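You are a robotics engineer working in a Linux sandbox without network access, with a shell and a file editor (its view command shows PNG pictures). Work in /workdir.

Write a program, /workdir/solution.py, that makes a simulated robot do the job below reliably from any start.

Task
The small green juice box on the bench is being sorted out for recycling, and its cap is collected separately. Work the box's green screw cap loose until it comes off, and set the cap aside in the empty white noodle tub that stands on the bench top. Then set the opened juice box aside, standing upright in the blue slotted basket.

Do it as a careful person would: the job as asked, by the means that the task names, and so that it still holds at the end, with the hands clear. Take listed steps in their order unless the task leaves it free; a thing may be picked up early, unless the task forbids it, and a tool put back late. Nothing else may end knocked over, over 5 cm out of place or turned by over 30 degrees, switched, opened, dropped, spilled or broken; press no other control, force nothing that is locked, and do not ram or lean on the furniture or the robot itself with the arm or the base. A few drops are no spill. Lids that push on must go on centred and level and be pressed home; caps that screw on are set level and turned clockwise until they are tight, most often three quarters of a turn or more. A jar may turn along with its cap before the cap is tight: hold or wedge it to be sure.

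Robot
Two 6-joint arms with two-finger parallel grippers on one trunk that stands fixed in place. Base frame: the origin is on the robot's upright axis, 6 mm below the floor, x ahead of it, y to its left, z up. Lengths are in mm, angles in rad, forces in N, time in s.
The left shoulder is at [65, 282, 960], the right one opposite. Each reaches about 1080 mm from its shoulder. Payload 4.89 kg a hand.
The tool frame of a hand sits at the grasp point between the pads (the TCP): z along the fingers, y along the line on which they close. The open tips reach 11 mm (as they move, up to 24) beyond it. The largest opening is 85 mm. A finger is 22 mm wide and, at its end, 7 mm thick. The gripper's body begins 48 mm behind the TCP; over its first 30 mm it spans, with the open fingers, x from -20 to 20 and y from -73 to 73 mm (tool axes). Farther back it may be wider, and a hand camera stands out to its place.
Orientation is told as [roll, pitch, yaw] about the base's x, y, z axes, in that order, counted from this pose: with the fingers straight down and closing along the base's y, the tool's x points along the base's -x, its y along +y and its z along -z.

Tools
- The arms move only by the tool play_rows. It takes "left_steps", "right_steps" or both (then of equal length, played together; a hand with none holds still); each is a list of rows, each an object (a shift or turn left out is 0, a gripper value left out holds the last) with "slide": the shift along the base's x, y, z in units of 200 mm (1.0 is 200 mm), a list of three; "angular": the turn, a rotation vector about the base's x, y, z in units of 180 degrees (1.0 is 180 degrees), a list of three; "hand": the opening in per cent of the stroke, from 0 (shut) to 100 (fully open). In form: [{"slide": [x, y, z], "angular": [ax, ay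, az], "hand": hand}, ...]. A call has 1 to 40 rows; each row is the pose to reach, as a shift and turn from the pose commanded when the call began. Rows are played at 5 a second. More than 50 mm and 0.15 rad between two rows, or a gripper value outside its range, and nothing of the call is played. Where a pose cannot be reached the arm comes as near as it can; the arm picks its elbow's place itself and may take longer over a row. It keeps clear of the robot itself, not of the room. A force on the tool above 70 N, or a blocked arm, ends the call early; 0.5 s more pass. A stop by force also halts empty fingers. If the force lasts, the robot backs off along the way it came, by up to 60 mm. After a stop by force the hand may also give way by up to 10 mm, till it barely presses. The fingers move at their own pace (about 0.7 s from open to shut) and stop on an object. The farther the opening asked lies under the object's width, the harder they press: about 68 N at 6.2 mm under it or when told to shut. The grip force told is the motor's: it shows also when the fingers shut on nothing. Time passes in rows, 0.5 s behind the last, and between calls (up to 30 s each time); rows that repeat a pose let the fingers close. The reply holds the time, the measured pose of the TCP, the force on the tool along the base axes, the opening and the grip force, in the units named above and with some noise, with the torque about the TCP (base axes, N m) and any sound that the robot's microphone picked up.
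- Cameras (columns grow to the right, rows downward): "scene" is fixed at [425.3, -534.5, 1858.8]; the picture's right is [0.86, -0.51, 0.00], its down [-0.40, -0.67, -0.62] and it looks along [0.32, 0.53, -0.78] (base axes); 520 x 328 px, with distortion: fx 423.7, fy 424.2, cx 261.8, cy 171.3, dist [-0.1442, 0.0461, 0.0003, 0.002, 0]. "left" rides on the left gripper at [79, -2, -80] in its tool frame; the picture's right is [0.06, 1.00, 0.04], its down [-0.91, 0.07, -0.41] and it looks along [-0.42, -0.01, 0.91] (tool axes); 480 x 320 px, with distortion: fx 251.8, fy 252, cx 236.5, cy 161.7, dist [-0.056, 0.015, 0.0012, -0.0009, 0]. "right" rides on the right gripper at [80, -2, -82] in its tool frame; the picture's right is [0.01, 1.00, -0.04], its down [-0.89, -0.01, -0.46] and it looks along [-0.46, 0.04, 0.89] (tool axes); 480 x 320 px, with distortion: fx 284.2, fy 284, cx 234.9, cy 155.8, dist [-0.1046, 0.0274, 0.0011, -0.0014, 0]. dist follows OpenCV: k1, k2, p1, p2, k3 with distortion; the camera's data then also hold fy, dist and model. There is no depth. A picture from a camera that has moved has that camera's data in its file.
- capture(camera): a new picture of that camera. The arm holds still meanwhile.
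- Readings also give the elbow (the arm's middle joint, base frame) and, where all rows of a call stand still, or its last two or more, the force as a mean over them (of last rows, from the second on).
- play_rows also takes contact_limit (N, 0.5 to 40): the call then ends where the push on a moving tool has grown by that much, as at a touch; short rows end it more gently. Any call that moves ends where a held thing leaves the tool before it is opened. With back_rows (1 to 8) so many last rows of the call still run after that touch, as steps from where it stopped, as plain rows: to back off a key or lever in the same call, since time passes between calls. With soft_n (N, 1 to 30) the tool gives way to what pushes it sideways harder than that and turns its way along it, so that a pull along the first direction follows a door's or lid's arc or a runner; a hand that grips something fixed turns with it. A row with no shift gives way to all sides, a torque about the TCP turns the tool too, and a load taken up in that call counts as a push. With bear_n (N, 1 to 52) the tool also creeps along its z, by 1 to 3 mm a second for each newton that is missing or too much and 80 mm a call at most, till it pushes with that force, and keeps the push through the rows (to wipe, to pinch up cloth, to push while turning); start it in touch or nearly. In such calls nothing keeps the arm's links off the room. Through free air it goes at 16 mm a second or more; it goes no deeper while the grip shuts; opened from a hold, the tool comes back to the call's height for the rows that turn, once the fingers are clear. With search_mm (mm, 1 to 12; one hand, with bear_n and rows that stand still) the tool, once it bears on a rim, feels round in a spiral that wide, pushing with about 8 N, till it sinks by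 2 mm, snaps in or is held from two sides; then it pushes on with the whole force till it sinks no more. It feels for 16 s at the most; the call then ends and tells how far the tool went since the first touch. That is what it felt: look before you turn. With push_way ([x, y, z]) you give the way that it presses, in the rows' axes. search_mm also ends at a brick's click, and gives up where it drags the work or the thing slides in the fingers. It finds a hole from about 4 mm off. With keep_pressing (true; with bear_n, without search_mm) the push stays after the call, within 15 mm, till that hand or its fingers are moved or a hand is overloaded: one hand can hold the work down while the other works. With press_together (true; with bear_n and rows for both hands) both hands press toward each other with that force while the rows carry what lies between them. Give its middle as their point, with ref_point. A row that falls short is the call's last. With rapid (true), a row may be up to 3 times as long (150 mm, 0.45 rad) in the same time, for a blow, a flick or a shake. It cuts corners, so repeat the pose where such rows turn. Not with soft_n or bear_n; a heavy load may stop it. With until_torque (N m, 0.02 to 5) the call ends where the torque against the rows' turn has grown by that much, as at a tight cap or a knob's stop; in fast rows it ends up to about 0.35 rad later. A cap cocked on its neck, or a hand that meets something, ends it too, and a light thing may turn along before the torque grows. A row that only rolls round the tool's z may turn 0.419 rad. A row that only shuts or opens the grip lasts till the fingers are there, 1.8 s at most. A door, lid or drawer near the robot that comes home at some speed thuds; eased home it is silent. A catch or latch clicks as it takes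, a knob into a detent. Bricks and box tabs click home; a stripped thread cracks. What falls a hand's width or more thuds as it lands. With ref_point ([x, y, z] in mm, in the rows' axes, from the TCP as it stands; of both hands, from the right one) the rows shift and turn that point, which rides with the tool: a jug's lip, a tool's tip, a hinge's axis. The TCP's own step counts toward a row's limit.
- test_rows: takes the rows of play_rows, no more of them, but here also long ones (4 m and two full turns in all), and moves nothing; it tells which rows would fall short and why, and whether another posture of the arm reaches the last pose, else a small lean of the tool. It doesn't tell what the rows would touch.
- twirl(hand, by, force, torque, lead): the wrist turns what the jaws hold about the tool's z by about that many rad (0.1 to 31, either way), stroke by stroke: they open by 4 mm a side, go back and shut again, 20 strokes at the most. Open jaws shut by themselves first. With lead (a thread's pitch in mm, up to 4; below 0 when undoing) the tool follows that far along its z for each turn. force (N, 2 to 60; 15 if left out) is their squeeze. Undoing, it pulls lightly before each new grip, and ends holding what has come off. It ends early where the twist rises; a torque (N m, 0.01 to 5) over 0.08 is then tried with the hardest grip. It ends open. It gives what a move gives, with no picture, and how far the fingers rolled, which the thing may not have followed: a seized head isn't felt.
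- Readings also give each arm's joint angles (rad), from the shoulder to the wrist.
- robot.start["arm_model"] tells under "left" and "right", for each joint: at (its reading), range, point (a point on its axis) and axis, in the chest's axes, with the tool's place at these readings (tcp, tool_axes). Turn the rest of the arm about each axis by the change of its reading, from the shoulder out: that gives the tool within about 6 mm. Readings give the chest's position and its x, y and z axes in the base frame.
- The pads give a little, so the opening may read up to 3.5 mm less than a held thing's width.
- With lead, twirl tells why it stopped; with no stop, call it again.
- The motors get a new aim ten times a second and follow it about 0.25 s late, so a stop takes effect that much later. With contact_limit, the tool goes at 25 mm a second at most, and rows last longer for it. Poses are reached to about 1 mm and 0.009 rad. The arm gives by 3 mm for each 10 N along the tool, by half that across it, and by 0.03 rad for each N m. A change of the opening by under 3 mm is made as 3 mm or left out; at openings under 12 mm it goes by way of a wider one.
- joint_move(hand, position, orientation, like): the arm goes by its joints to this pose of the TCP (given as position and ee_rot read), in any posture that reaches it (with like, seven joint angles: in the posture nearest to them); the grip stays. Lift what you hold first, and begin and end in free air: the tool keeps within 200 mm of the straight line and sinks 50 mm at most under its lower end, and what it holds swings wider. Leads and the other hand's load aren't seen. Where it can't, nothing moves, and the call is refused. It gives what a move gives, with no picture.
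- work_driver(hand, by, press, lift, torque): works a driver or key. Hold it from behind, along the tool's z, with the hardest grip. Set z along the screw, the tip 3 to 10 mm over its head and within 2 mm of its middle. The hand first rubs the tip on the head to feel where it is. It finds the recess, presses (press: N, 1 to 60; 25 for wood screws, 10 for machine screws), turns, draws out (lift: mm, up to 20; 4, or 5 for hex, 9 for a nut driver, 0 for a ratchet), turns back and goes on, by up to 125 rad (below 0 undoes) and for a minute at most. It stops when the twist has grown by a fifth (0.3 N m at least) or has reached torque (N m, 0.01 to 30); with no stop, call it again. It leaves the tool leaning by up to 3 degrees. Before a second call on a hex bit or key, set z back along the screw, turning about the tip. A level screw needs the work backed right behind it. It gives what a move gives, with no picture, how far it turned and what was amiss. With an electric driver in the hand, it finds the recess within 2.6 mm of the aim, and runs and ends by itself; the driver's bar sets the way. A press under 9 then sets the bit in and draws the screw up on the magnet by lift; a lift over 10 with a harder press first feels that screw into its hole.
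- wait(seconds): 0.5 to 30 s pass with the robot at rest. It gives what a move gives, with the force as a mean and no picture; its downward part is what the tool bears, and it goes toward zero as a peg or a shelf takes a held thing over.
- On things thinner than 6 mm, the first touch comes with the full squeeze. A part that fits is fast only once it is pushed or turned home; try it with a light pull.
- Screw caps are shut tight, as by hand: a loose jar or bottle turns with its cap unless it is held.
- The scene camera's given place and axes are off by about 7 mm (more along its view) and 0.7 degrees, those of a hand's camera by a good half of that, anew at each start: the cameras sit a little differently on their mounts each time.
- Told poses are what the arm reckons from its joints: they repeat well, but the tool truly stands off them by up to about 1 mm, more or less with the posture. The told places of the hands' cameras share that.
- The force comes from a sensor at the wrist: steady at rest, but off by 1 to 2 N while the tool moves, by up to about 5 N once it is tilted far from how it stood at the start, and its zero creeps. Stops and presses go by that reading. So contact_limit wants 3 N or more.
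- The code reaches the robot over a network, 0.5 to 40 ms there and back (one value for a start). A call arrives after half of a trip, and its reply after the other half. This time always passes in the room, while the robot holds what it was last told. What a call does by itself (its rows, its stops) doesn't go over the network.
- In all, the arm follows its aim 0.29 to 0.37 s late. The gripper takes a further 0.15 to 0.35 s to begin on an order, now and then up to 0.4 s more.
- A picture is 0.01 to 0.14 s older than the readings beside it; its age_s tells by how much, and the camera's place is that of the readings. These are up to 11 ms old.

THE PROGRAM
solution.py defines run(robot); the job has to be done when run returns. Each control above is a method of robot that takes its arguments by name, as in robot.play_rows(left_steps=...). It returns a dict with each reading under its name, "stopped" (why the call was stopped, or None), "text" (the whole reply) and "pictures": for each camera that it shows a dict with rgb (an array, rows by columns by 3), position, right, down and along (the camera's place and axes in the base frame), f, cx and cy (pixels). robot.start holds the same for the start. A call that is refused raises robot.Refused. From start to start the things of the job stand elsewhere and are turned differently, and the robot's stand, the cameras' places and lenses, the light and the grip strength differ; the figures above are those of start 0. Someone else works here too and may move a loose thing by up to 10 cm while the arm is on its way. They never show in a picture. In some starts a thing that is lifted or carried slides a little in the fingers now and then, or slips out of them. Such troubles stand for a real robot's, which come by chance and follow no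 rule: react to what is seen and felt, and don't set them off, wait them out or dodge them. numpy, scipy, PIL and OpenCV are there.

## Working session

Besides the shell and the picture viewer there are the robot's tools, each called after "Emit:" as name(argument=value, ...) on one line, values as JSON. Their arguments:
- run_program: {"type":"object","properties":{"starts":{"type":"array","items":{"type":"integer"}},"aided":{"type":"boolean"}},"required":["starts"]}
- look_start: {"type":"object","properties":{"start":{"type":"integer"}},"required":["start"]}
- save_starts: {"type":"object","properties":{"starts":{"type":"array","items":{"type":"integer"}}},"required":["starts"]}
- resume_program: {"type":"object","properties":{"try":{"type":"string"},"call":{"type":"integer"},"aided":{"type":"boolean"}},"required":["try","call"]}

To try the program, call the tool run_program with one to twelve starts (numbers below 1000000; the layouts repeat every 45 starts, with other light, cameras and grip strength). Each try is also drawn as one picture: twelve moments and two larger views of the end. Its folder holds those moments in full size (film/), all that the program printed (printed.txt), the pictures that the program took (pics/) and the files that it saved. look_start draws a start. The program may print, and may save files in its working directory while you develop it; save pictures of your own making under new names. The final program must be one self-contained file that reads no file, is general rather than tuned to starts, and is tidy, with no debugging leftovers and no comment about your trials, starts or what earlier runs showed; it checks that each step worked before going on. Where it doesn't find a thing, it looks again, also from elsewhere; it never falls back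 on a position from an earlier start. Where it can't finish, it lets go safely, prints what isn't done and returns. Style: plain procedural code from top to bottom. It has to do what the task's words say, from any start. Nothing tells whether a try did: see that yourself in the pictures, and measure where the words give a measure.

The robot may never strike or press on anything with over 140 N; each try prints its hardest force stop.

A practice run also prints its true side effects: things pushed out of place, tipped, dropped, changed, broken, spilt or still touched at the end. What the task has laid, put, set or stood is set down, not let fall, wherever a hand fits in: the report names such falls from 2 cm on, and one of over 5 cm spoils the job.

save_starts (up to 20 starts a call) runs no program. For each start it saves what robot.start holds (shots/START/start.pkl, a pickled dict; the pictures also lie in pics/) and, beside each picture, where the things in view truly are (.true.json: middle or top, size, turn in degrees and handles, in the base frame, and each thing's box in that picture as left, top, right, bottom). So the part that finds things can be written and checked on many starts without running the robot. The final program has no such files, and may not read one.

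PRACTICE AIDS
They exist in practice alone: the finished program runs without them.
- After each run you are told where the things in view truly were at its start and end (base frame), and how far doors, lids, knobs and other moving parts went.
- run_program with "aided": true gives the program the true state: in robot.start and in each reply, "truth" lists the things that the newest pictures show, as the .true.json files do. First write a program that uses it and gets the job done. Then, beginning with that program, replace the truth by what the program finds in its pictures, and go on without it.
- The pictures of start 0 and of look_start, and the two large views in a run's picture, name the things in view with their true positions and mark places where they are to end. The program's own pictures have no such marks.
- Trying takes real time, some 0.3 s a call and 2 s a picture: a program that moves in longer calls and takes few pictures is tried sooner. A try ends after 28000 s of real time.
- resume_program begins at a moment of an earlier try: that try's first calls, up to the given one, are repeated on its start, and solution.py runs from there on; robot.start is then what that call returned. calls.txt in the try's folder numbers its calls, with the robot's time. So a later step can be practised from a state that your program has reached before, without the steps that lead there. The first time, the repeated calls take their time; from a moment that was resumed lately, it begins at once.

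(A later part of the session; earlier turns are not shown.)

View /workdir/view/a.png

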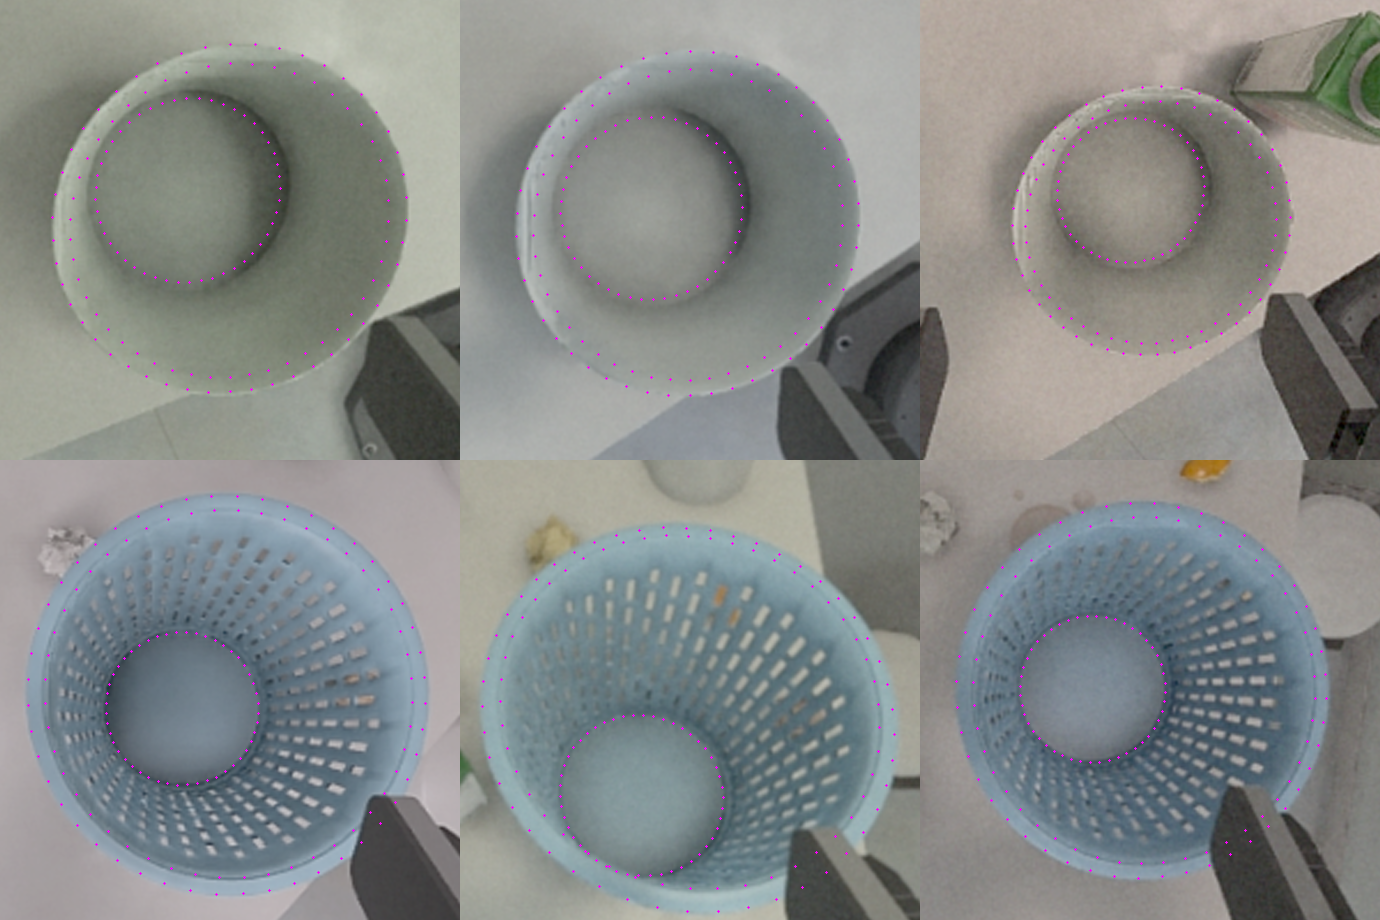

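```bash
cd /workdir/dev && ls -la && cat p1_motion.py
```

```text
total 112
drwxr-xr-x 2 agent agent  4096 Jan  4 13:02 .
drwxr-xr-x 8 agent agent  4096 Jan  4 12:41 ..
-rw-r--r-- 1 agent agent   467 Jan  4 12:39 a.py
-rw-r--r-- 1 agent agent   356 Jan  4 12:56 b.py
-rw-r--r-- 1 agent agent   454 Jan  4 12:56 c.py
-rw-r--r-- 1 agent agent  1174 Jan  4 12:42 common.py
-rw-r--r-- 1 agent agent  1188 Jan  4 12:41 e1.py
-rw-r--r-- 1 agent agent  1244 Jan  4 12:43 e2.py
-rw-r--r-- 1 agent agent   896 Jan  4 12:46 e3.py
-rw-r--r-- 1 agent agent  1938 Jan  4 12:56 e4.py
-rw-r--r-- 1 agent agent  3137 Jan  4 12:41 lib0.py
-rw-r--r-- 1 agent agent  2212 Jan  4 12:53 mock.py
-rw-r--r-- 1 agent agent 13777 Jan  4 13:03 p1_motion.py
-rw-r--r-- 1 agent agent 18392 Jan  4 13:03 p2_vision.py
-rw-r--r-- 1 agent agent  7885 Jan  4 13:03 p3_plan.py
-rw-r--r-- 1 agent agent  2008 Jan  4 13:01 t1.py
-rw-r--r-- 1 agent agent  1517 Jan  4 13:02 t2.py
-rw-r--r-- 1 agent agent   827 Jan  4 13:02 t3.py
-rw-r--r-- 1 agent agent   848 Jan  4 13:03 t4.py
-rw-r--r-- 1 agent agent  1928 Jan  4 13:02 vis.py
"""Unscrew the juice box's cap, lay the cap in the noodle tub, stand the box in the blue basket.

The right hand holds the box from the side while the left hand twirls the cap off. A box that
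stands where the two hands cannot work on it is first carried to a free spot by its cap.
Lengths are in mm. A pose is a pair (position, rotation matrix) in the base frame.
"""
from itertools import product
from types import SimpleNamespace

import cv2
import numpy as np
from scipy import ndimage
from scipy.optimize import least_squares
from scipy.spatial.distance import cdist
from scipy.spatial.transform import Rotation

UP = np.array([0.0, 0.0, 1.0])
TOOL_DOWN = np.diag([-1.0, 1.0, -1.0])
SIDE = {"left": -1, "right": 1}
OTHER = {"left": "right", "right": "left"}
OPEN = 85.0
UPPER_ARM, FOREARM, WRIST_OFFSET, WRIST_LINK, TOOL_LENGTH = 425.0, 392.0, 134.0, 100.0, 242.0

# Usual sizes of the things. The cameras measure a scale for each.
BOX_LENGTH, BOX_WIDTH, BOX_EDGE_WIDTH, BOX_SHOULDER = 46.8, 36.5, 33.3, 105.7
FLANGE_RADIUS, FLANGE_TOP = 16.6, 106.5
CAP_WIDTH, CAP_BOTTOM, CAP_TOP = 27.0, 110.5, 121.5
VESSELS = {
    "tub": SimpleNamespace(height=85.0, rim=61.0, foot=47.0, mouth=55.0, floor=44.0),
    "basket": SimpleNamespace(height=210.0, rim=103.5, foot=70.0, mouth=94.0, floor=66.0),
}
# The share of a fitted outline that must lie on edges for the thing to count as seen.
LEAST_SUPPORT = {"box": 0.5, "tub": 0.45, "basket": 0.45}


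# ---------------------------------------------------------------- geometry

def unit(v):
    return v / np.maximum(np.linalg.norm(v, axis=-1, keepdims=True), 1e-9)


def turn(vector):
    return Rotation.from_rotvec(vector).as_matrix()


def turn_vector(matrix):
    return Rotation.from_matrix(matrix).as_rotvec()


def yawed(degrees):
    return turn(UP * np.radians(degrees))


def heading(v):
    return np.degrees(np.arctan2(v[1], v[0]))


def apart(a, b):
    """Distance between two points as seen from above."""
    return np.hypot(a[0] - b[0], a[1] - b[1])


def pointing(azimuth, lean, roll=0.0):
    """Tool axes with the fingers leaning toward an azimuth. At roll 0 the camera is below them."""
    return yawed(azimuth) @ turn([0, -np.radians(lean), 0]) @ TOOL_DOWN @ yawed(roll)


def shifted(pose, shift):
    return pose[0] + shift, pose[1]


def backed(pose, distance):
    return shifted(pose, -distance * pose[1][:, 2])


def carried(pose, old, new):
    """Where a pose goes when it rides with a thing from the thing's old pose to its new one."""
    rotation = new[1] @ old[1].T
    return new[0] + rotation @ (pose[0] - old[0]), rotation @ pose[1]


def circle(radius, height, count=48):
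    angle = np.arange(count) * 2 * np.pi / count
    return np.column_stack([radius * np.cos(angle), radius * np.sin(angle), np.full(count, height)])


# ---------------------------------------------------------------- the robot's shape and reach

def shoulder(hand):
    return np.array([60.0, -420.0 * SIDE[hand], 960.0])


def tip_reach(gap):
    """How far the finger tips stand out beyond the TCP at an opening."""
    return np.sqrt(57.15 ** 2 - (gap / 2 - 5.5) ** 2) - 33.0


def arm_postures(hand, poses):
    """For tool poses: the slack to the arm's limits, the last joint's angle, balls round the arm."""
    places, axes = np.array([p for p, _ in poses]), np.array([r for _, r in poses])
    side, tool_x, tool_z = SIDE[hand], axes[:, :, 0], axes[:, :, 2]
    wrist = places - TOOL_LENGTH * tool_z - shoulder(hand)
    pan = (np.arctan2(wrist[:, 1], wrist[:, 0])
           - side * np.arcsin(np.minimum(WRIST_OFFSET / np.hypot(wrist[:, 0], wrist[:, 1]), 1)))
    ahead = np.column_stack([np.cos(pan), np.sin(pan), 0 * pan])
    across = np.column_stack([-np.sin(pan), np.cos(pan), 0 * pan])
    link = unit(np.cross(tool_z, across))
    end = wrist - WRIST_LINK * link - WRIST_OFFSET * side * across
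    span = np.linalg.norm(end, axis=1)
    bend = np.arccos(np.clip((span ** 2 - UPPER_ARM ** 2 - FOREARM ** 2) / (2 * UPPER_ARM * FOREARM), -1, 1))
    lift = (np.arctan2((end * ahead).sum(1), end[:, 2])
            - np.arctan2(FOREARM * np.sin(bend), UPPER_ARM + FOREARM * np.cos(bend)))
    rise = np.arctan2(link[:, 2], (link * ahead).sum(1))
    roll = side * np.arctan2((np.cross(tool_x, link) * tool_z).sum(1), -(link * tool_x).sum(1))
    slack = np.min([UPPER_ARM + FOREARM - span, span - 330, 200 * (4.76 - lift - bend - rise),
                    200 * (rise + 0.7), 400 * (3.05 - abs(roll)),
                    300 * (0.97 - abs((tool_z * across).sum(1)))], axis=0)
    elbow = UPPER_ARM * (np.sin(lift)[:, None] * ahead + np.cos(lift)[:, None] * UP)
    balls = [wrist, wrist + 20 * link, wrist - 50 * link, wrist - 100 * link, wrist - 120 * link,
             end + 67 * side * across, end - 20 * side * across]
    balls += [end + share * (elbow - end) for share in (0, 0.15, 0.3, 0.45, 0.6, 0.8, 1)]
    return slack, roll, np.stack(balls, axis=1) + shoulder(hand)


def hand_balls(gap):
    """Balls (x, y, z, radius) in the tool frame that cover fingers, body and camera."""
    half, tip = gap / 2, tip_reach(gap)
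    joint, knuckle = np.array([half + 20, tip - 46]), np.array([53 + 0.1 * gap, -63 - 0.28 * gap])
    balls = [(0, 0, z, 38) for z in (-135, -165, -195)]
    balls += [(*point, 9) for point in circle(29, -113, 8)]
    balls += [(80, 0, -98, 22), (52, 0, -114, 10)]
    for s in (-1, 1):
        balls += [(x, s * (half + 6), tip - back, 7) for x in (-5, 5) for back in (7, 19, 31)]
        balls += [(x, s * joint[0], joint[1], 10) for x in (-6, 6)]
        balls += [(0, s * y, z, 9) for y, z in np.linspace(joint, knuckle, 4)[1:]]
        balls += [(0, s * 14, -68, 20), (0, s * 22, -88, 20), (-42, s * 8, -93, 13), (-42, s * 8, -111, 13)]
    return np.array(balls, float)


def robot_balls(hand, poses, tool_balls):
    """Centres and radii of the balls round an arm and its tool at each pose, and the arm's slack."""
    slack, _, arm = arm_postures(hand, poses)
    tool = np.array([p + tool_balls[:, :3] @ r.T for p, r in poses])
    radii = np.concatenate([np.full(arm.shape[1], 48.0), tool_balls[:, 3]])
    return np.concatenate([arm, tool], axis=1), radii, slack


def box_balls(job, grasp):
    """Balls round the box in the frame of a tool that holds it."""
    foot, axes = job.box
    points = np.array(list(product((-12, 12), (-8, 8), np.linspace(9, 97, 6)))) * job.scale["box"]
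    return np.column_stack([(foot + points @ axes.T - grasp[0]) @ grasp[1], np.full(len(points), 14.0)])


# ---------------------------------------------------------------- free room

def distance_to_vessel(job, name, points):
    """Distance to the wall of the tub or the basket, from inside or outside."""
    size, scale = VESSELS[name], job.scale[name]
    local = (points - job.place[name]) / scale
    radial, height = np.hypot(local[..., 0], local[..., 1]), local[..., 2]
    inner = np.interp(height, [0, size.height], [size.floor, size.mouth])
    outer = np.interp(height, [0, size.height - 25, size.height - 10], [size.foot, size.mouth, size.rim])
    beside = np.maximum(np.maximum(inner - radial, radial - outer), 0)
    return scale * np.hypot(beside, np.maximum(height - size.height, 0))


def distance_to_box(job, points):
    foot, axes = job.box
    half = np.array([BOX_LENGTH + 3, BOX_WIDTH + 2, CAP_TOP]) / 2 * job.scale["box"]
    return np.linalg.norm(np.maximum(abs((points - foot) @ axes - UP * half[2]) - half, 0), axis=-1)


def room(job, hand, poses, gap, load=None, with_box=True, with_arm=True):
    """Free room at each pose: the least of the arm's slack and the distances to all things."""
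    balls = hand_balls(gap)
    centres, radii, slack = robot_balls(hand, poses, balls if load is None else np.vstack([balls, load]))
    distances = [distance_to_vessel(job, name, centres) for name in job.place]
    if job.clutter is not None:
        cells = (centres - job.clutter.origin) / job.clutter.cell
        distances.append(ndimage.map_coordinates(job.clutter.distance, np.moveaxis(cells, -1, 0),
                                                 order=1, mode="nearest"))
    if with_box and load is None and job.box is not None:
        distances.append(distance_to_box(job, centres))
    if with_arm:
        other = OTHER[hand]
        theirs, their_radii, _ = robot_balls(other, [tool_pose(job, other)], hand_balls(opening(job, other)))
        between = cdist(centres.reshape(-1, 3), theirs[0]) - their_radii
        distances.append(between.min(axis=1).reshape(centres.shape[:2]))
    free = np.minimum(slack, (np.min(distances, axis=0) - radii).min(axis=1))
    if job.bench is None:
        return free
    own = len(radii) - (0 if load is None else len(load))
    return np.minimum(free, 5 * (centres[:, :own, 2] - radii[:own] - job.bench).min(axis=1))


def line(hand, start, goal, step=15.0, turn_step=0.1):
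    """Poses after start up to goal, turning the way that the last joint's range allows."""
    (p0, r0), (p1, r1) = start, goal
    normal = np.cross(r0[:, 2], r1[:, 2])
    swing = unit(normal) * np.arctan2(np.linalg.norm(normal), r0[:, 2] @ r1[:, 2])
    twist = turn_vector((turn(swing) @ r0).T @ r1)[2]
    rolls = arm_postures(hand, [start, goal])[1]
    laps = round((SIDE[hand] * (rolls[1] - rolls[0]) - twist) / (2 * np.pi))
    swing, twist = (swing, twist + 2 * np.pi * laps) if laps else (turn_vector(r1 @ r0.T), 0.0)
    count = int(max(np.linalg.norm(p1 - p0) / step, np.hypot(np.linalg.norm(swing), twist) / turn_step)) + 1
    shares = np.arange(1, count + 1)[:, None] / count
    return list(zip(p0 + shares * (p1 - p0), turn(shares * swing) @ r0 @ turn(shares * UP * twist)))


def find_route(job, hand, start, goal, gap, load=None, margin=20.0, level=False):
    """Corner poses of a short free way to a goal, or None. With level, the load is never tilted."""
    def free(poses):
        places = np.array([p for p, _ in poses])
        needed = np.min([np.full(len(poses), margin)] + [
            at_end - 2 + 0.08 * np.maximum(np.linalg.norm(places - end[0], axis=1) - 40, 0)
            for end, at_end in zip((start, goal), at_ends)], axis=0)
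        upright = not level or all((r @ start[1][2])[2] > 0.995 for _, r in poses)
        return upright and bool(np.all(room(job, hand, poses, gap, load) >= needed))

    def corners(end):
        back = unit((shoulder(hand) - end[0]) * [1, 1, 0])
        shifts = [UP * rise + back * pull for rise in (0, 40, 90, 150, 220, 300) for pull in (0, 50, 120, 250)]
        shifts += [-distance * end[1][:, 2] for distance in (60, 130, 220)]
        return [shifted(end, shift) for shift in shifts if free(line(hand, end, shifted(end, shift)))]

    def length(pair):
        return np.linalg.norm(np.diff([start[0], pair[0][0], pair[1][0], goal[0]], axis=0), axis=1).sum()

    at_ends = room(job, hand, [start, goal], gap, load)
    if free(line(hand, start, goal)):
        return [goal]
    for first, second in sorted(product(corners(start), corners(goal)), key=length):
        if free(line(hand, first, second)):
            return [first, second, goal]
    return None


# ---------------------------------------------------------------- moving

def tool_pose(job, hand):
    axes = Rotation.from_euler("xyz", job.now[hand + "_ee_rot"]).as_matrix() @ TOOL_DOWN
    return np.array(job.now[hand + "_position"], float), axes


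def opening(job, hand):
    return job.now[hand + "_finger_gap"]


def squeeze(job, hand):
    return job.now[hand + "_grip_force"]


def play(job, hand, poses, **options):
    """Play poses as rows. Returns why the arm stopped early, or None."""
    origin = tool_pose(job, hand)
    while poses:
        rows = []
        for place, axes in poses[:40]:
            angular = turn_vector(axes @ origin[1].T) / np.pi
            if np.linalg.norm(angular) > 0.9:
                break
            rows.append({"slide": ((place - origin[0]) / 200).tolist(), "angular": angular.tolist()})
        job.now = job.robot.play_rows(**{hand + "_steps": rows}, **options)
        if job.now["stopped"]:
            return job.now["stopped"]
        origin, poses = poses[len(rows) - 1], poses[len(rows):]
    return None


def slide(job, hand, goal, step=12.0, **options):
    """Go straight to a pose. Returns why the arm stopped early, or None."""
    return play(job, hand, line(hand, tool_pose(job, hand), goal, step), **options)


def travel(job, hand, goal, load=None, level=False):
    """Go to a pose round all known things, more slowly with a load. True if the hand got there."""
    start = tool_pose(job, hand)
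    for margin in (25.0, 15.0, 7.0):
        route = find_route(job, hand, start, goal, opening(job, hand), load, margin, level)
        if route:
            pace = (22.0, 0.08) if job.holding[hand] else (42.0, 0.13)
            poses = [pose for a, b in zip([start] + route, route) for pose in line(hand, a, b, *pace)]
            return not play(job, hand, poses) and np.linalg.norm(tool_pose(job, hand)[0] - goal[0]) < 5
    return False


def set_opening(job, hand, gap):
    row = {"hand": float(np.clip(100 * gap / OPEN, 0, 100))}
    job.now = job.robot.play_rows(**{hand + "_steps": [row]})


def close_on(job, hand, width, force):
    """Close on a thing of about this width, a little at a time, till the squeeze is near force."""
    gap = width - 1.0
    while gap > width - 14:
        set_opening(job, hand, gap)
        if squeeze(job, hand) >= force:
            return abs(opening(job, hand) - width) < 6
        gap -= 3.0
    return False


def rest_pose(job, hand):
    return np.array([540.0, -380.0 * SIDE[hand], job.bench + 340]), TOOL_DOWN


def rest(job, hand):
    if np.linalg.norm(tool_pose(job, hand)[0] - rest_pose(job, hand)[0]) > 10:
        travel(job, hand, rest_pose(job, hand))
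```

```bash
cd /workdir/dev && cat p2_vision.py
```

```text
# ---------------------------------------------------------------- pictures

def project(view, points):
    """Pixels of points. Those far outside the field of view land outside the picture."""
    local = (points - view.eye) @ view.axes
    depth = np.maximum(local[..., 2], 1e-3)
    x, y = np.clip(local[..., 0] / depth, -3, 3), np.clip(local[..., 1] / depth, -3, 3)
    k1, k2, p1, p2, k3 = view.dist
    r2 = np.minimum(x * x + y * y, 2.5)
    gain = 1 + r2 * (k1 + r2 * (k2 + r2 * k3))
    return view.centre + view.focal * np.stack([x * gain + 2 * p1 * x * y + p2 * (r2 + 2 * x * x),
                                                y * gain + 2 * p2 * x * y + p1 * (r2 + 2 * y * y)], axis=-1)


def sample(image, pixels):
    return ndimage.map_coordinates(image.astype(np.float32, copy=False), [pixels[..., 1], pixels[..., 0]], order=1)


def ramp(value, low, high):
    return np.clip((value - low) / (high - low), 0, 1)


def read_picture(picture):
    """A picture's camera, and maps of brightness and of the job's colours against the grey bench."""
    logs = np.log(cv2.GaussianBlur(picture["rgb"].astype(np.float32), (0, 0), 0.7) + 8)
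    light = logs.mean(axis=2)
    tint = logs[..., 1:2] - logs[..., ::2]
    greys = tint[light > np.percentile(light, 40)]
    grey = np.median(greys, axis=0)
    for spread in (0.2, 0.1, 0.06):
        near = np.linalg.norm(greys - grey, axis=1) < spread
        grey = np.median(greys[near], axis=0) if near.any() else grey
    over_red, over_blue = np.moveaxis(tint - grey, -1, 0)
    return SimpleNamespace(
        eye=np.array(picture["position"], float), dist=picture["dist"],
        axes=np.column_stack([picture["right"], picture["down"], picture["along"]]),
        focal=np.array([picture["f"], picture["fy"]]), centre=np.array([picture["cx"], picture["cy"]]),
        seen=np.ones(light.shape, np.float32), light=light, colour=np.hypot(over_red, over_blue),
        green=ramp(np.minimum(np.minimum(over_red, 1.5 * over_blue), 2.2 * over_red - over_blue), 0.05, 0.6),
        blue=ramp(np.minimum(over_red - over_blue, 0.1 - 2.5 * over_blue), 0.15, 0.5))


def hide(view, centres, radii):
    """Mark the part of a picture that balls cover as not seen."""
    depths = (centres - view.eye) @ view.axes[:, 2]
    for pixel, depth, radius in zip(project(view, centres), depths, radii):
        if depth > radius + 3:
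            cv2.circle(view.seen, tuple(int(v) for v in pixel), int(1.3 * view.focal[0] * radius / depth + 3), 0, -1)


# ---------------------------------------------------------------- fitting outlines
# A shape is a list of convex parts (corners, shade), drawn in order. The shade is 1 where the map
# that is fitted is high, 0 where it is low like the background, and None where it can be either.

def block(xs, ys, zs):
    return np.array(list(product(xs, ys, zs)), float)


def drum(radius, low, high):
    return np.vstack([circle(radius, low), circle(radius, high)])


def finger_shape(_eye):
    """The pads of the fully open hand, in the tool frame."""
    pad = block((-9.4, 9.4), (42.5, 49), (-26, 11))
    pad[:, 1] -= 0.5 * (pad[:, 2] < 0)
    parts = [(pad, 1), (block((9.4,), (48.5, 58), (-26, 9.5)), None), (block((-15, 15), (36, 58), (-34, -22)), None)]
    return [(corners * [1, s, 1], shade) for s in (-1, 1) for corners, shade in parts]


def tub_shape(_eye):
    return [(circle(VESSELS["tub"].rim, VESSELS["tub"].height), 1)]


def basket_shape(_eye):
    size = VESSELS["basket"]
    return [(np.vstack([circle(size.foot, 2), circle(size.mouth, size.height - 10)]), 1),
            (drum(size.rim, size.height - 9, size.height - 3), 1)]


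def box_shape(eye, capped=True):
    """The box as seen from a point in its own frame. Its glossy sides look grey at a grazing angle."""
    x, y, top = BOX_LENGTH / 2, BOX_EDGE_WIDTH / 2, BOX_SHOULDER
    sight = unit(eye - UP * top / 2)
    body = [(block((-x, x), (s * y,), (0, top)), 1 if s * sight[1] > 0.55 else None)
            for s in (-1, 1) if s * sight[1] > 0.35]
    body += [(block((s * x,), (-y, y), (0, top)), None) for s in (-1, 1) if s * sight[0] > 0.35]
    spout = [(circle(FLANGE_RADIUS, FLANGE_TOP), 0),
             (drum(CAP_WIDTH / 2 - 0.6, CAP_BOTTOM - 0.6, CAP_TOP - 2.3), 1) if capped else (drum(12, FLANGE_TOP, 118), None)]
    if eye[2] > top:
        return body + [(block((-x, x), (-y, y), (top,)), 1)] + spout
    return spout + body + [(block((-x, x), (-y, y), (0,)), None)] * bool(eye[2] < 0)


def outline(view, shape, pose, scale):
    """Points on a shape's visible edges, in its own frame, and the normals along which the map falls."""
    hulls, edges = [], []
    for corners, _ in shape:
        pixels = project(view, pose[0] + scale * corners @ pose[1].T)
        order = cv2.convexHull(pixels.astype(np.float32), returnPoints=False)[:, 0]
        ring, loop = pixels[np.append(order, order[0])], corners[np.append(order, order[0])]
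        sides = np.diff(ring, axis=0)
        normals = unit(sides[:, ::-1] * [1, -1])
        along = np.append(0, np.cumsum(np.linalg.norm(sides, axis=1)))
        marks = np.arange(1, along[-1], max(2, along[-1] / 150))
        hulls.append((normals, (normals * ring[:-1]).sum(1)))
        edges.append((np.column_stack([np.interp(marks, along, c) for c in loop.T]),
                      normals[np.searchsorted(along, marks) - 1]))
    points, falls = [np.empty((0, 3))], [np.empty((0, 2))]
    for index, ((_, shade), (local, normals)) in enumerate(zip(shape, edges)):
        if shade is None:
            continue
        outside = project(view, pose[0] + scale * local @ pose[1].T) + normals
        keep, behind = sample(view.seen, outside) > 0.99, np.zeros(len(local))
        for other, (hull_normals, limits) in enumerate(hulls):
            depth = (outside @ hull_normals.T - limits).max(axis=1)
            if other > index:
                keep &= depth > 2
            elif other < index:
                behind[depth < 0] = shade if shape[other][1] is None else shape[other][1]
        keep &= behind != shade
        points.append(local[keep])
        falls.append(normals[keep] * (1 if shade else -1))
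    return np.vstack(points), np.vstack(falls)


def best_shift(views, channel, shape_from, pose, scale, shifts):
    """Of many shifts of a pose, the one at which the shape's outline has most contrast: (contrast, pose)."""
    total, count = np.zeros(len(shifts)), 20
    for view in views:
        local, normals = outline(view, shape_from((view.eye - pose[0]) @ pose[1] / scale), pose, scale)
        pixels, image = project(view, pose[0] + shifts[:, None] + scale * local @ pose[1].T), getattr(view, channel)
        total += np.clip(sample(image, pixels - 2 * normals) - sample(image, pixels + 2 * normals), -0.5, 0.5).sum(1)
        count += len(local)
    return total.max() / count, shifted(pose, shifts[total.argmax()])


def find_edges(image, pixels, normals, reach, contrast, either_way):
    """Along each normal: the offset of the clearest edge near by, and whether there is one."""
    steps = np.arange(-reach - 1, reach + 1.1, 0.5)
    profile = sample(image, pixels[:, None] + steps[:, None] * normals[:, None])
    fall, steps = profile[:, :-4] - profile[:, 4:], steps[2:-2]
    fall = abs(fall) if either_way else np.maximum(fall, 0)
    best = np.argmax(np.sqrt(fall) * (1 - 0.5 * (steps / reach) ** 2), axis=1)
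    peak = fall[np.arange(len(best)), best]
    weight = np.maximum(fall - 0.6 * peak[:, None], 0) * (abs(steps - steps[best, None]) <= 1.5) + 1e-9
    return (weight * steps).sum(1) / weight.sum(1), peak > contrast


def fit_shape(views, channel, shape_from, pose, scale, leeway, reaches=(8, 4, 2.5), contrast=0.12, either_way=False):
    """Shift, swivel and scale a shape till its edges lie on those in the views.

    leeway tells by how much x, y, z, yaw (rad) and scale may be off. Returns the pose, the scale,
    the share of the outline that lies on an edge, and how many points of the outline were in view.
    """
    def placed(change):
        return (pose[0] + change[:3], turn(UP * change[3]) @ pose[1]), scale + change[4]

    def pixels(view, local, change):
        (place, axes), size = placed(change)
        return project(view, place + size * local @ axes.T)

    def misses(change):
        return np.concatenate([((pixels(view, local, change) - found) * normals).sum(1)
                               for view, local, normals, found in matches])

    leeway, change, count = np.array(leeway), np.zeros(5), 0
    for reach in reaches:
        matches, count = [], 0
        for view in views:
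            now, size = placed(change)
            local, normals = outline(view, shape_from((view.eye - now[0]) @ now[1] / size), now, size)
            at = pixels(view, local, change)
            offsets, good = find_edges(getattr(view, channel), at, normals, reach, contrast, either_way)
            matches.append((view, local[good], normals[good], (at + offsets[:, None] * normals)[good]))
            count += len(local)
        for _ in range(4):
            miss = misses(change)
            slope = np.column_stack([misses(change + step) - miss for step in np.diag(leeway) * 0.01]) / 0.01
            weight = 1 / (1 + (miss / (0.25 * reach)) ** 2) / 4
            change -= leeway * np.linalg.solve(slope.T @ (weight[:, None] * slope) + np.eye(5),
                                               slope.T @ (weight * miss) + change / leeway)
    return SimpleNamespace(pose=placed(change)[0], scale=placed(change)[1], count=count,
                           support=np.sum(1 - ramp(abs(misses(change)), 0.5, 2)) / max(count, 1))


def fit_box(job, views, guess, leeway, capped=True):
    """The standing box near a guessed foot point, at any yaw."""
    def shape_from(eye):
        return box_shape(eye, capped)

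    shifts, scale = block(np.arange(-15, 16, 2.5), np.arange(-15, 16, 2.5), (0,)), job.scale["box"]
    trials = [best_shift(views, "green", shape_from, (guess, yawed(yaw)), scale, shifts) for yaw in range(-90, 90, 10)]
    best = max(trials, key=lambda trial: trial[0])[1]
    fits = [fit_shape(views, "green", shape_from, (best[0], yawed(angle) @ best[1]), scale, leeway, (5, 3, 2.5))
            for angle in (0, 90)]
    return max(fits, key=lambda fit: fit.support)


def fit_vessel(job, name, views, guess, leeway):
    pose, scale = (guess, np.eye(3)), job.scale[name]
    if name == "tub":
        return fit_shape(views, "light", tub_shape, pose, scale, leeway, (7, 4, 3), contrast=0.03, either_way=True)
    return fit_shape(views, "blue", basket_shape, pose, scale, leeway, (16, 8, 4, 3))


# ---------------------------------------------------------------- searching the bench from above

def bench_grid(low, high, cell):
    x, y = np.meshgrid(np.arange(low[0], high[0], cell), np.arange(low[1], high[1], cell), indexing="ij")
    return np.stack([x, y, 0 * x], axis=-1).astype(float)


def disc_mean(image, radius):
    size = 2 * int(radius) + 1
    disc = cv2.getStructuringElement(cv2.MORPH_ELLIPSE, (size, size)).astype(np.float32)
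    return cv2.filter2D(image.astype(np.float32), -1, disc / disc.sum())


def peaks(score, grid, least, spacing, count):
    """The grid points of the highest separate peaks of a score."""
    score, found = score.copy(), []
    while len(found) < count and score.max() > least:
        found.append(grid[np.unravel_index(score.argmax(), score.shape)])
        score[np.linalg.norm(grid - found[-1], axis=-1) < spacing] = -np.inf
    return found


def basket_guesses(job, views, low, high):
    grid, size = bench_grid(low, high, 5) + UP * job.bench, VESSELS["basket"]
    blue, seen = 0, 0.3
    for view, (height, radius) in product(views, ((0, size.foot), (size.height, size.rim))):
        pixels = project(view, grid + UP * height)
        blue = blue + disc_mean(sample(view.blue * view.seen, pixels), radius / 5)
        seen = seen + disc_mean(sample(view.seen, pixels), radius / 5)
    return peaks(blue / seen, grid, 0.3, 100, 2)


def tub_guesses(job, views, low, high):
    """Places where edges at the height of the tub's rim form a ring of its size."""
    cell, size, scale = 2.5, VESSELS["tub"], job.scale["tub"]
    grid = bench_grid(low, high, cell) + UP * job.bench
    offsets = bench_grid((-75, -75), (76, 76), cell) @ [1, 1j, 0]
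    ring = np.exp(-0.5 * ((abs(offsets) - size.rim * scale) / 2) ** 2)
    kernel = ring / ring.sum() * np.exp(2j * np.angle(offsets))
    total, weight = 0, 0.4
    for view in views:
        pixels = project(view, grid + UP * size.height * scale)
        seen = ndimage.minimum_filter(sample(view.seen * (disc_mean(view.blue, 3) < 0.6), pixels), 3)
        along_x, along_y = np.gradient(sample(view.light, pixels))
        edges = seen * (along_x + 1j * along_y) ** 2 / (along_x ** 2 + along_y ** 2 + 0.025 ** 2)
        score = cv2.filter2D(edges.real.copy(), -1, kernel.real.copy()) + cv2.filter2D(edges.imag.copy(), -1, kernel.imag.copy())
        total = total + ndimage.gaussian_filter(ndimage.maximum_filter(score, 3), 0.7)
        weight = weight + cv2.filter2D(seen, -1, abs(kernel))
    return peaks(total / weight, grid, 0.1, 40, 3)


def green_guesses(job, views, low, high, height, radius):
    """Places where the views agree on a small green patch at a height."""
    grid = bench_grid(low, high, 3) + UP * job.bench
    least, count = 1, 0
    for view in views:
        pixels = project(view, grid + UP * height)
        seen = disc_mean(sample(view.seen * (disc_mean(view.blue, 3) < 0.35), pixels), radius / 3) > 0.8
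        least = np.minimum(least, np.where(seen, disc_mean(sample(view.green, pixels), radius / 3), 1))
        count = count + seen
    least = least * np.minimum(count / min(len(views), 2), 1) ** 0.5
    return peaks(least - disc_mean(least, radius), grid, 0.12, 2 * radius, 5)


def find_thing(job, name, views, low, high, leeway):
    """The best fit of the box, the tub or the basket inside a rectangle of the bench, or None."""
    if name == "box":
        guesses = green_guesses(job, views, low, high, FLANGE_TOP * job.scale["box"], 20)
        fits = [fit_box(job, views, guess, leeway, job.capped) for guess in guesses]
    else:
        guesses = (tub_guesses if name == "tub" else basket_guesses)(job, views, low, high)
        fits = [fit_vessel(job, name, views, guess, leeway) for guess in guesses]
    job.fits = fits
    return max((fit for fit in fits if fit.count > 40 and fit.support > LEAST_SUPPORT[name]),
               key=lambda fit: fit.support * fit.count / (fit.count + 30), default=None)


def find_front_edge(job, views):
    """The bench's front edge as (slope, x at y = 0)."""
    grid = bench_grid((520, -120), (820, 520), 2.5) + UP * job.bench
    total, weight = 0, 0.5
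    for view in views:
        pixels = project(view, grid)
        seen = ndimage.minimum_filter(sample(view.seen, pixels), 5)
        steps = sum(abs(np.gradient(sample(image, pixels), axis=0)) for image in (view.light, view.colour))
        total, weight = total + seen * ndimage.maximum_filter1d(ramp(steps, 0.02, 0.08), 3, axis=0), weight + seen
    lines = block(np.arange(-0.3, 0.3, 0.005), np.arange(530, 810, 2.5), (0,))
    rows = (lines[:, :1] * grid[0, :, 1] + lines[:, 1:2] - grid[0, 0, 0]) / 2.5
    columns = np.broadcast_to(np.arange(grid.shape[1]), rows.shape)
    return lines[ndimage.map_coordinates(total / weight, [rows, columns], order=1).mean(1).argmax(), :2]


def map_clutter(job, views):
    """Distances to whatever else stands on the bench: what no view can see the bare bench through."""
    cell, origin = 10.0, np.array([560.0, -400.0, job.bench + 5])
    cells = origin + cell * np.moveaxis(np.indices((70, 120, 42)), 0, -1)
    known = [job.place[name] + job.scale[name] * np.vstack([circle(size.foot + 9, 0), circle(size.rim + 6, size.height)])
             for name, size in VESSELS.items()]
    known.append(job.box[0] + block((-31, 31), (-27, 27), (-3, 125)) @ job.box[1].T)
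    bare, covered = 0, 0
    for view in views:
        seen = view.seen.copy()
        for corners in known:
            cv2.fillConvexPoly(seen, cv2.convexHull(project(view, corners).astype(np.int32)), 0)
        smooth = cv2.GaussianBlur(view.light, (0, 0), 1)
        rough = disc_mean(abs(smooth - cv2.GaussianBlur(smooth, (0, 0), 3)), 3)
        busy = (view.colour > 0.28) | (rough > 0.035) | (view.light < np.median(view.light) - 0.8)
        pixels = project(view, cells[:, :, :25])
        seen, busy = sample(seen, pixels) > 0.9, sample(ndimage.binary_closing(busy, iterations=2), pixels) > 0.5
        bare, covered = bare + (seen & ~busy), covered + (seen & busy)
    solid = np.zeros(cells.shape[:3], bool)
    solid[:, :, :25] = (bare == 0) & (covered >= 2)
    solid &= (cells[..., 0] > np.polyval(job.edge, cells[..., 1]) + 30) & (distance_to_box(job, cells) > 12)
    labels, count = ndimage.label(solid)
    standing = np.isin(np.arange(count + 1), labels[:, :, :2]) & (np.bincount(labels.ravel()) > 5)
    solid &= standing[labels]
    solid[-1, :, 0] = True
    return SimpleNamespace(origin=origin, cell=cell, distance=cell * (ndimage.distance_transform_edt(~solid) - 0.3))


# ---------------------------------------------------------------- the hand cameras

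def calibrate(job, hand, views):
    """Find where a hand's camera truly sits from where it sees the hand's own open fingers."""
    place, axes = views[0].tool
    own = SimpleNamespace(**vars(views[0]))
    own.eye, own.axes = (own.eye - place) @ axes, axes.T @ own.axes
    own.dark = -np.mean([np.exp(view.light - np.median(view.light)) for view in views], axis=0)
    steps = np.arange(-15, 15.1, 1.25)
    _, pose = best_shift([own], "dark", finger_shape, (np.zeros(3), np.eye(3)), 1, block(steps, steps, steps[::2]))
    fit = fit_shape([own], "dark", finger_shape, pose, 1, (5, 5, 5, 1e-6, 1e-6), (6, 4, 3), contrast=0.1)
    job.mount[hand] = own.eye - fit.pose[0] * (fit.support > 0.6), own.axes[:, 2]
    job.cal = fit


def settle(job, hand, view, load=None):
    """Put a view's camera where it truly is, and mask what the robot and its load cover."""
    place, axes = view.tool
    view.eye = place + axes @ job.mount[hand][0]
    balls = hand_balls(view.gap)
    balls = np.vstack([balls[balls[:, 0] < 40]] + ([] if load is None else [load]))
    hide(view, place + balls[:, :3] @ axes.T, balls[:, 3])
    return view
```

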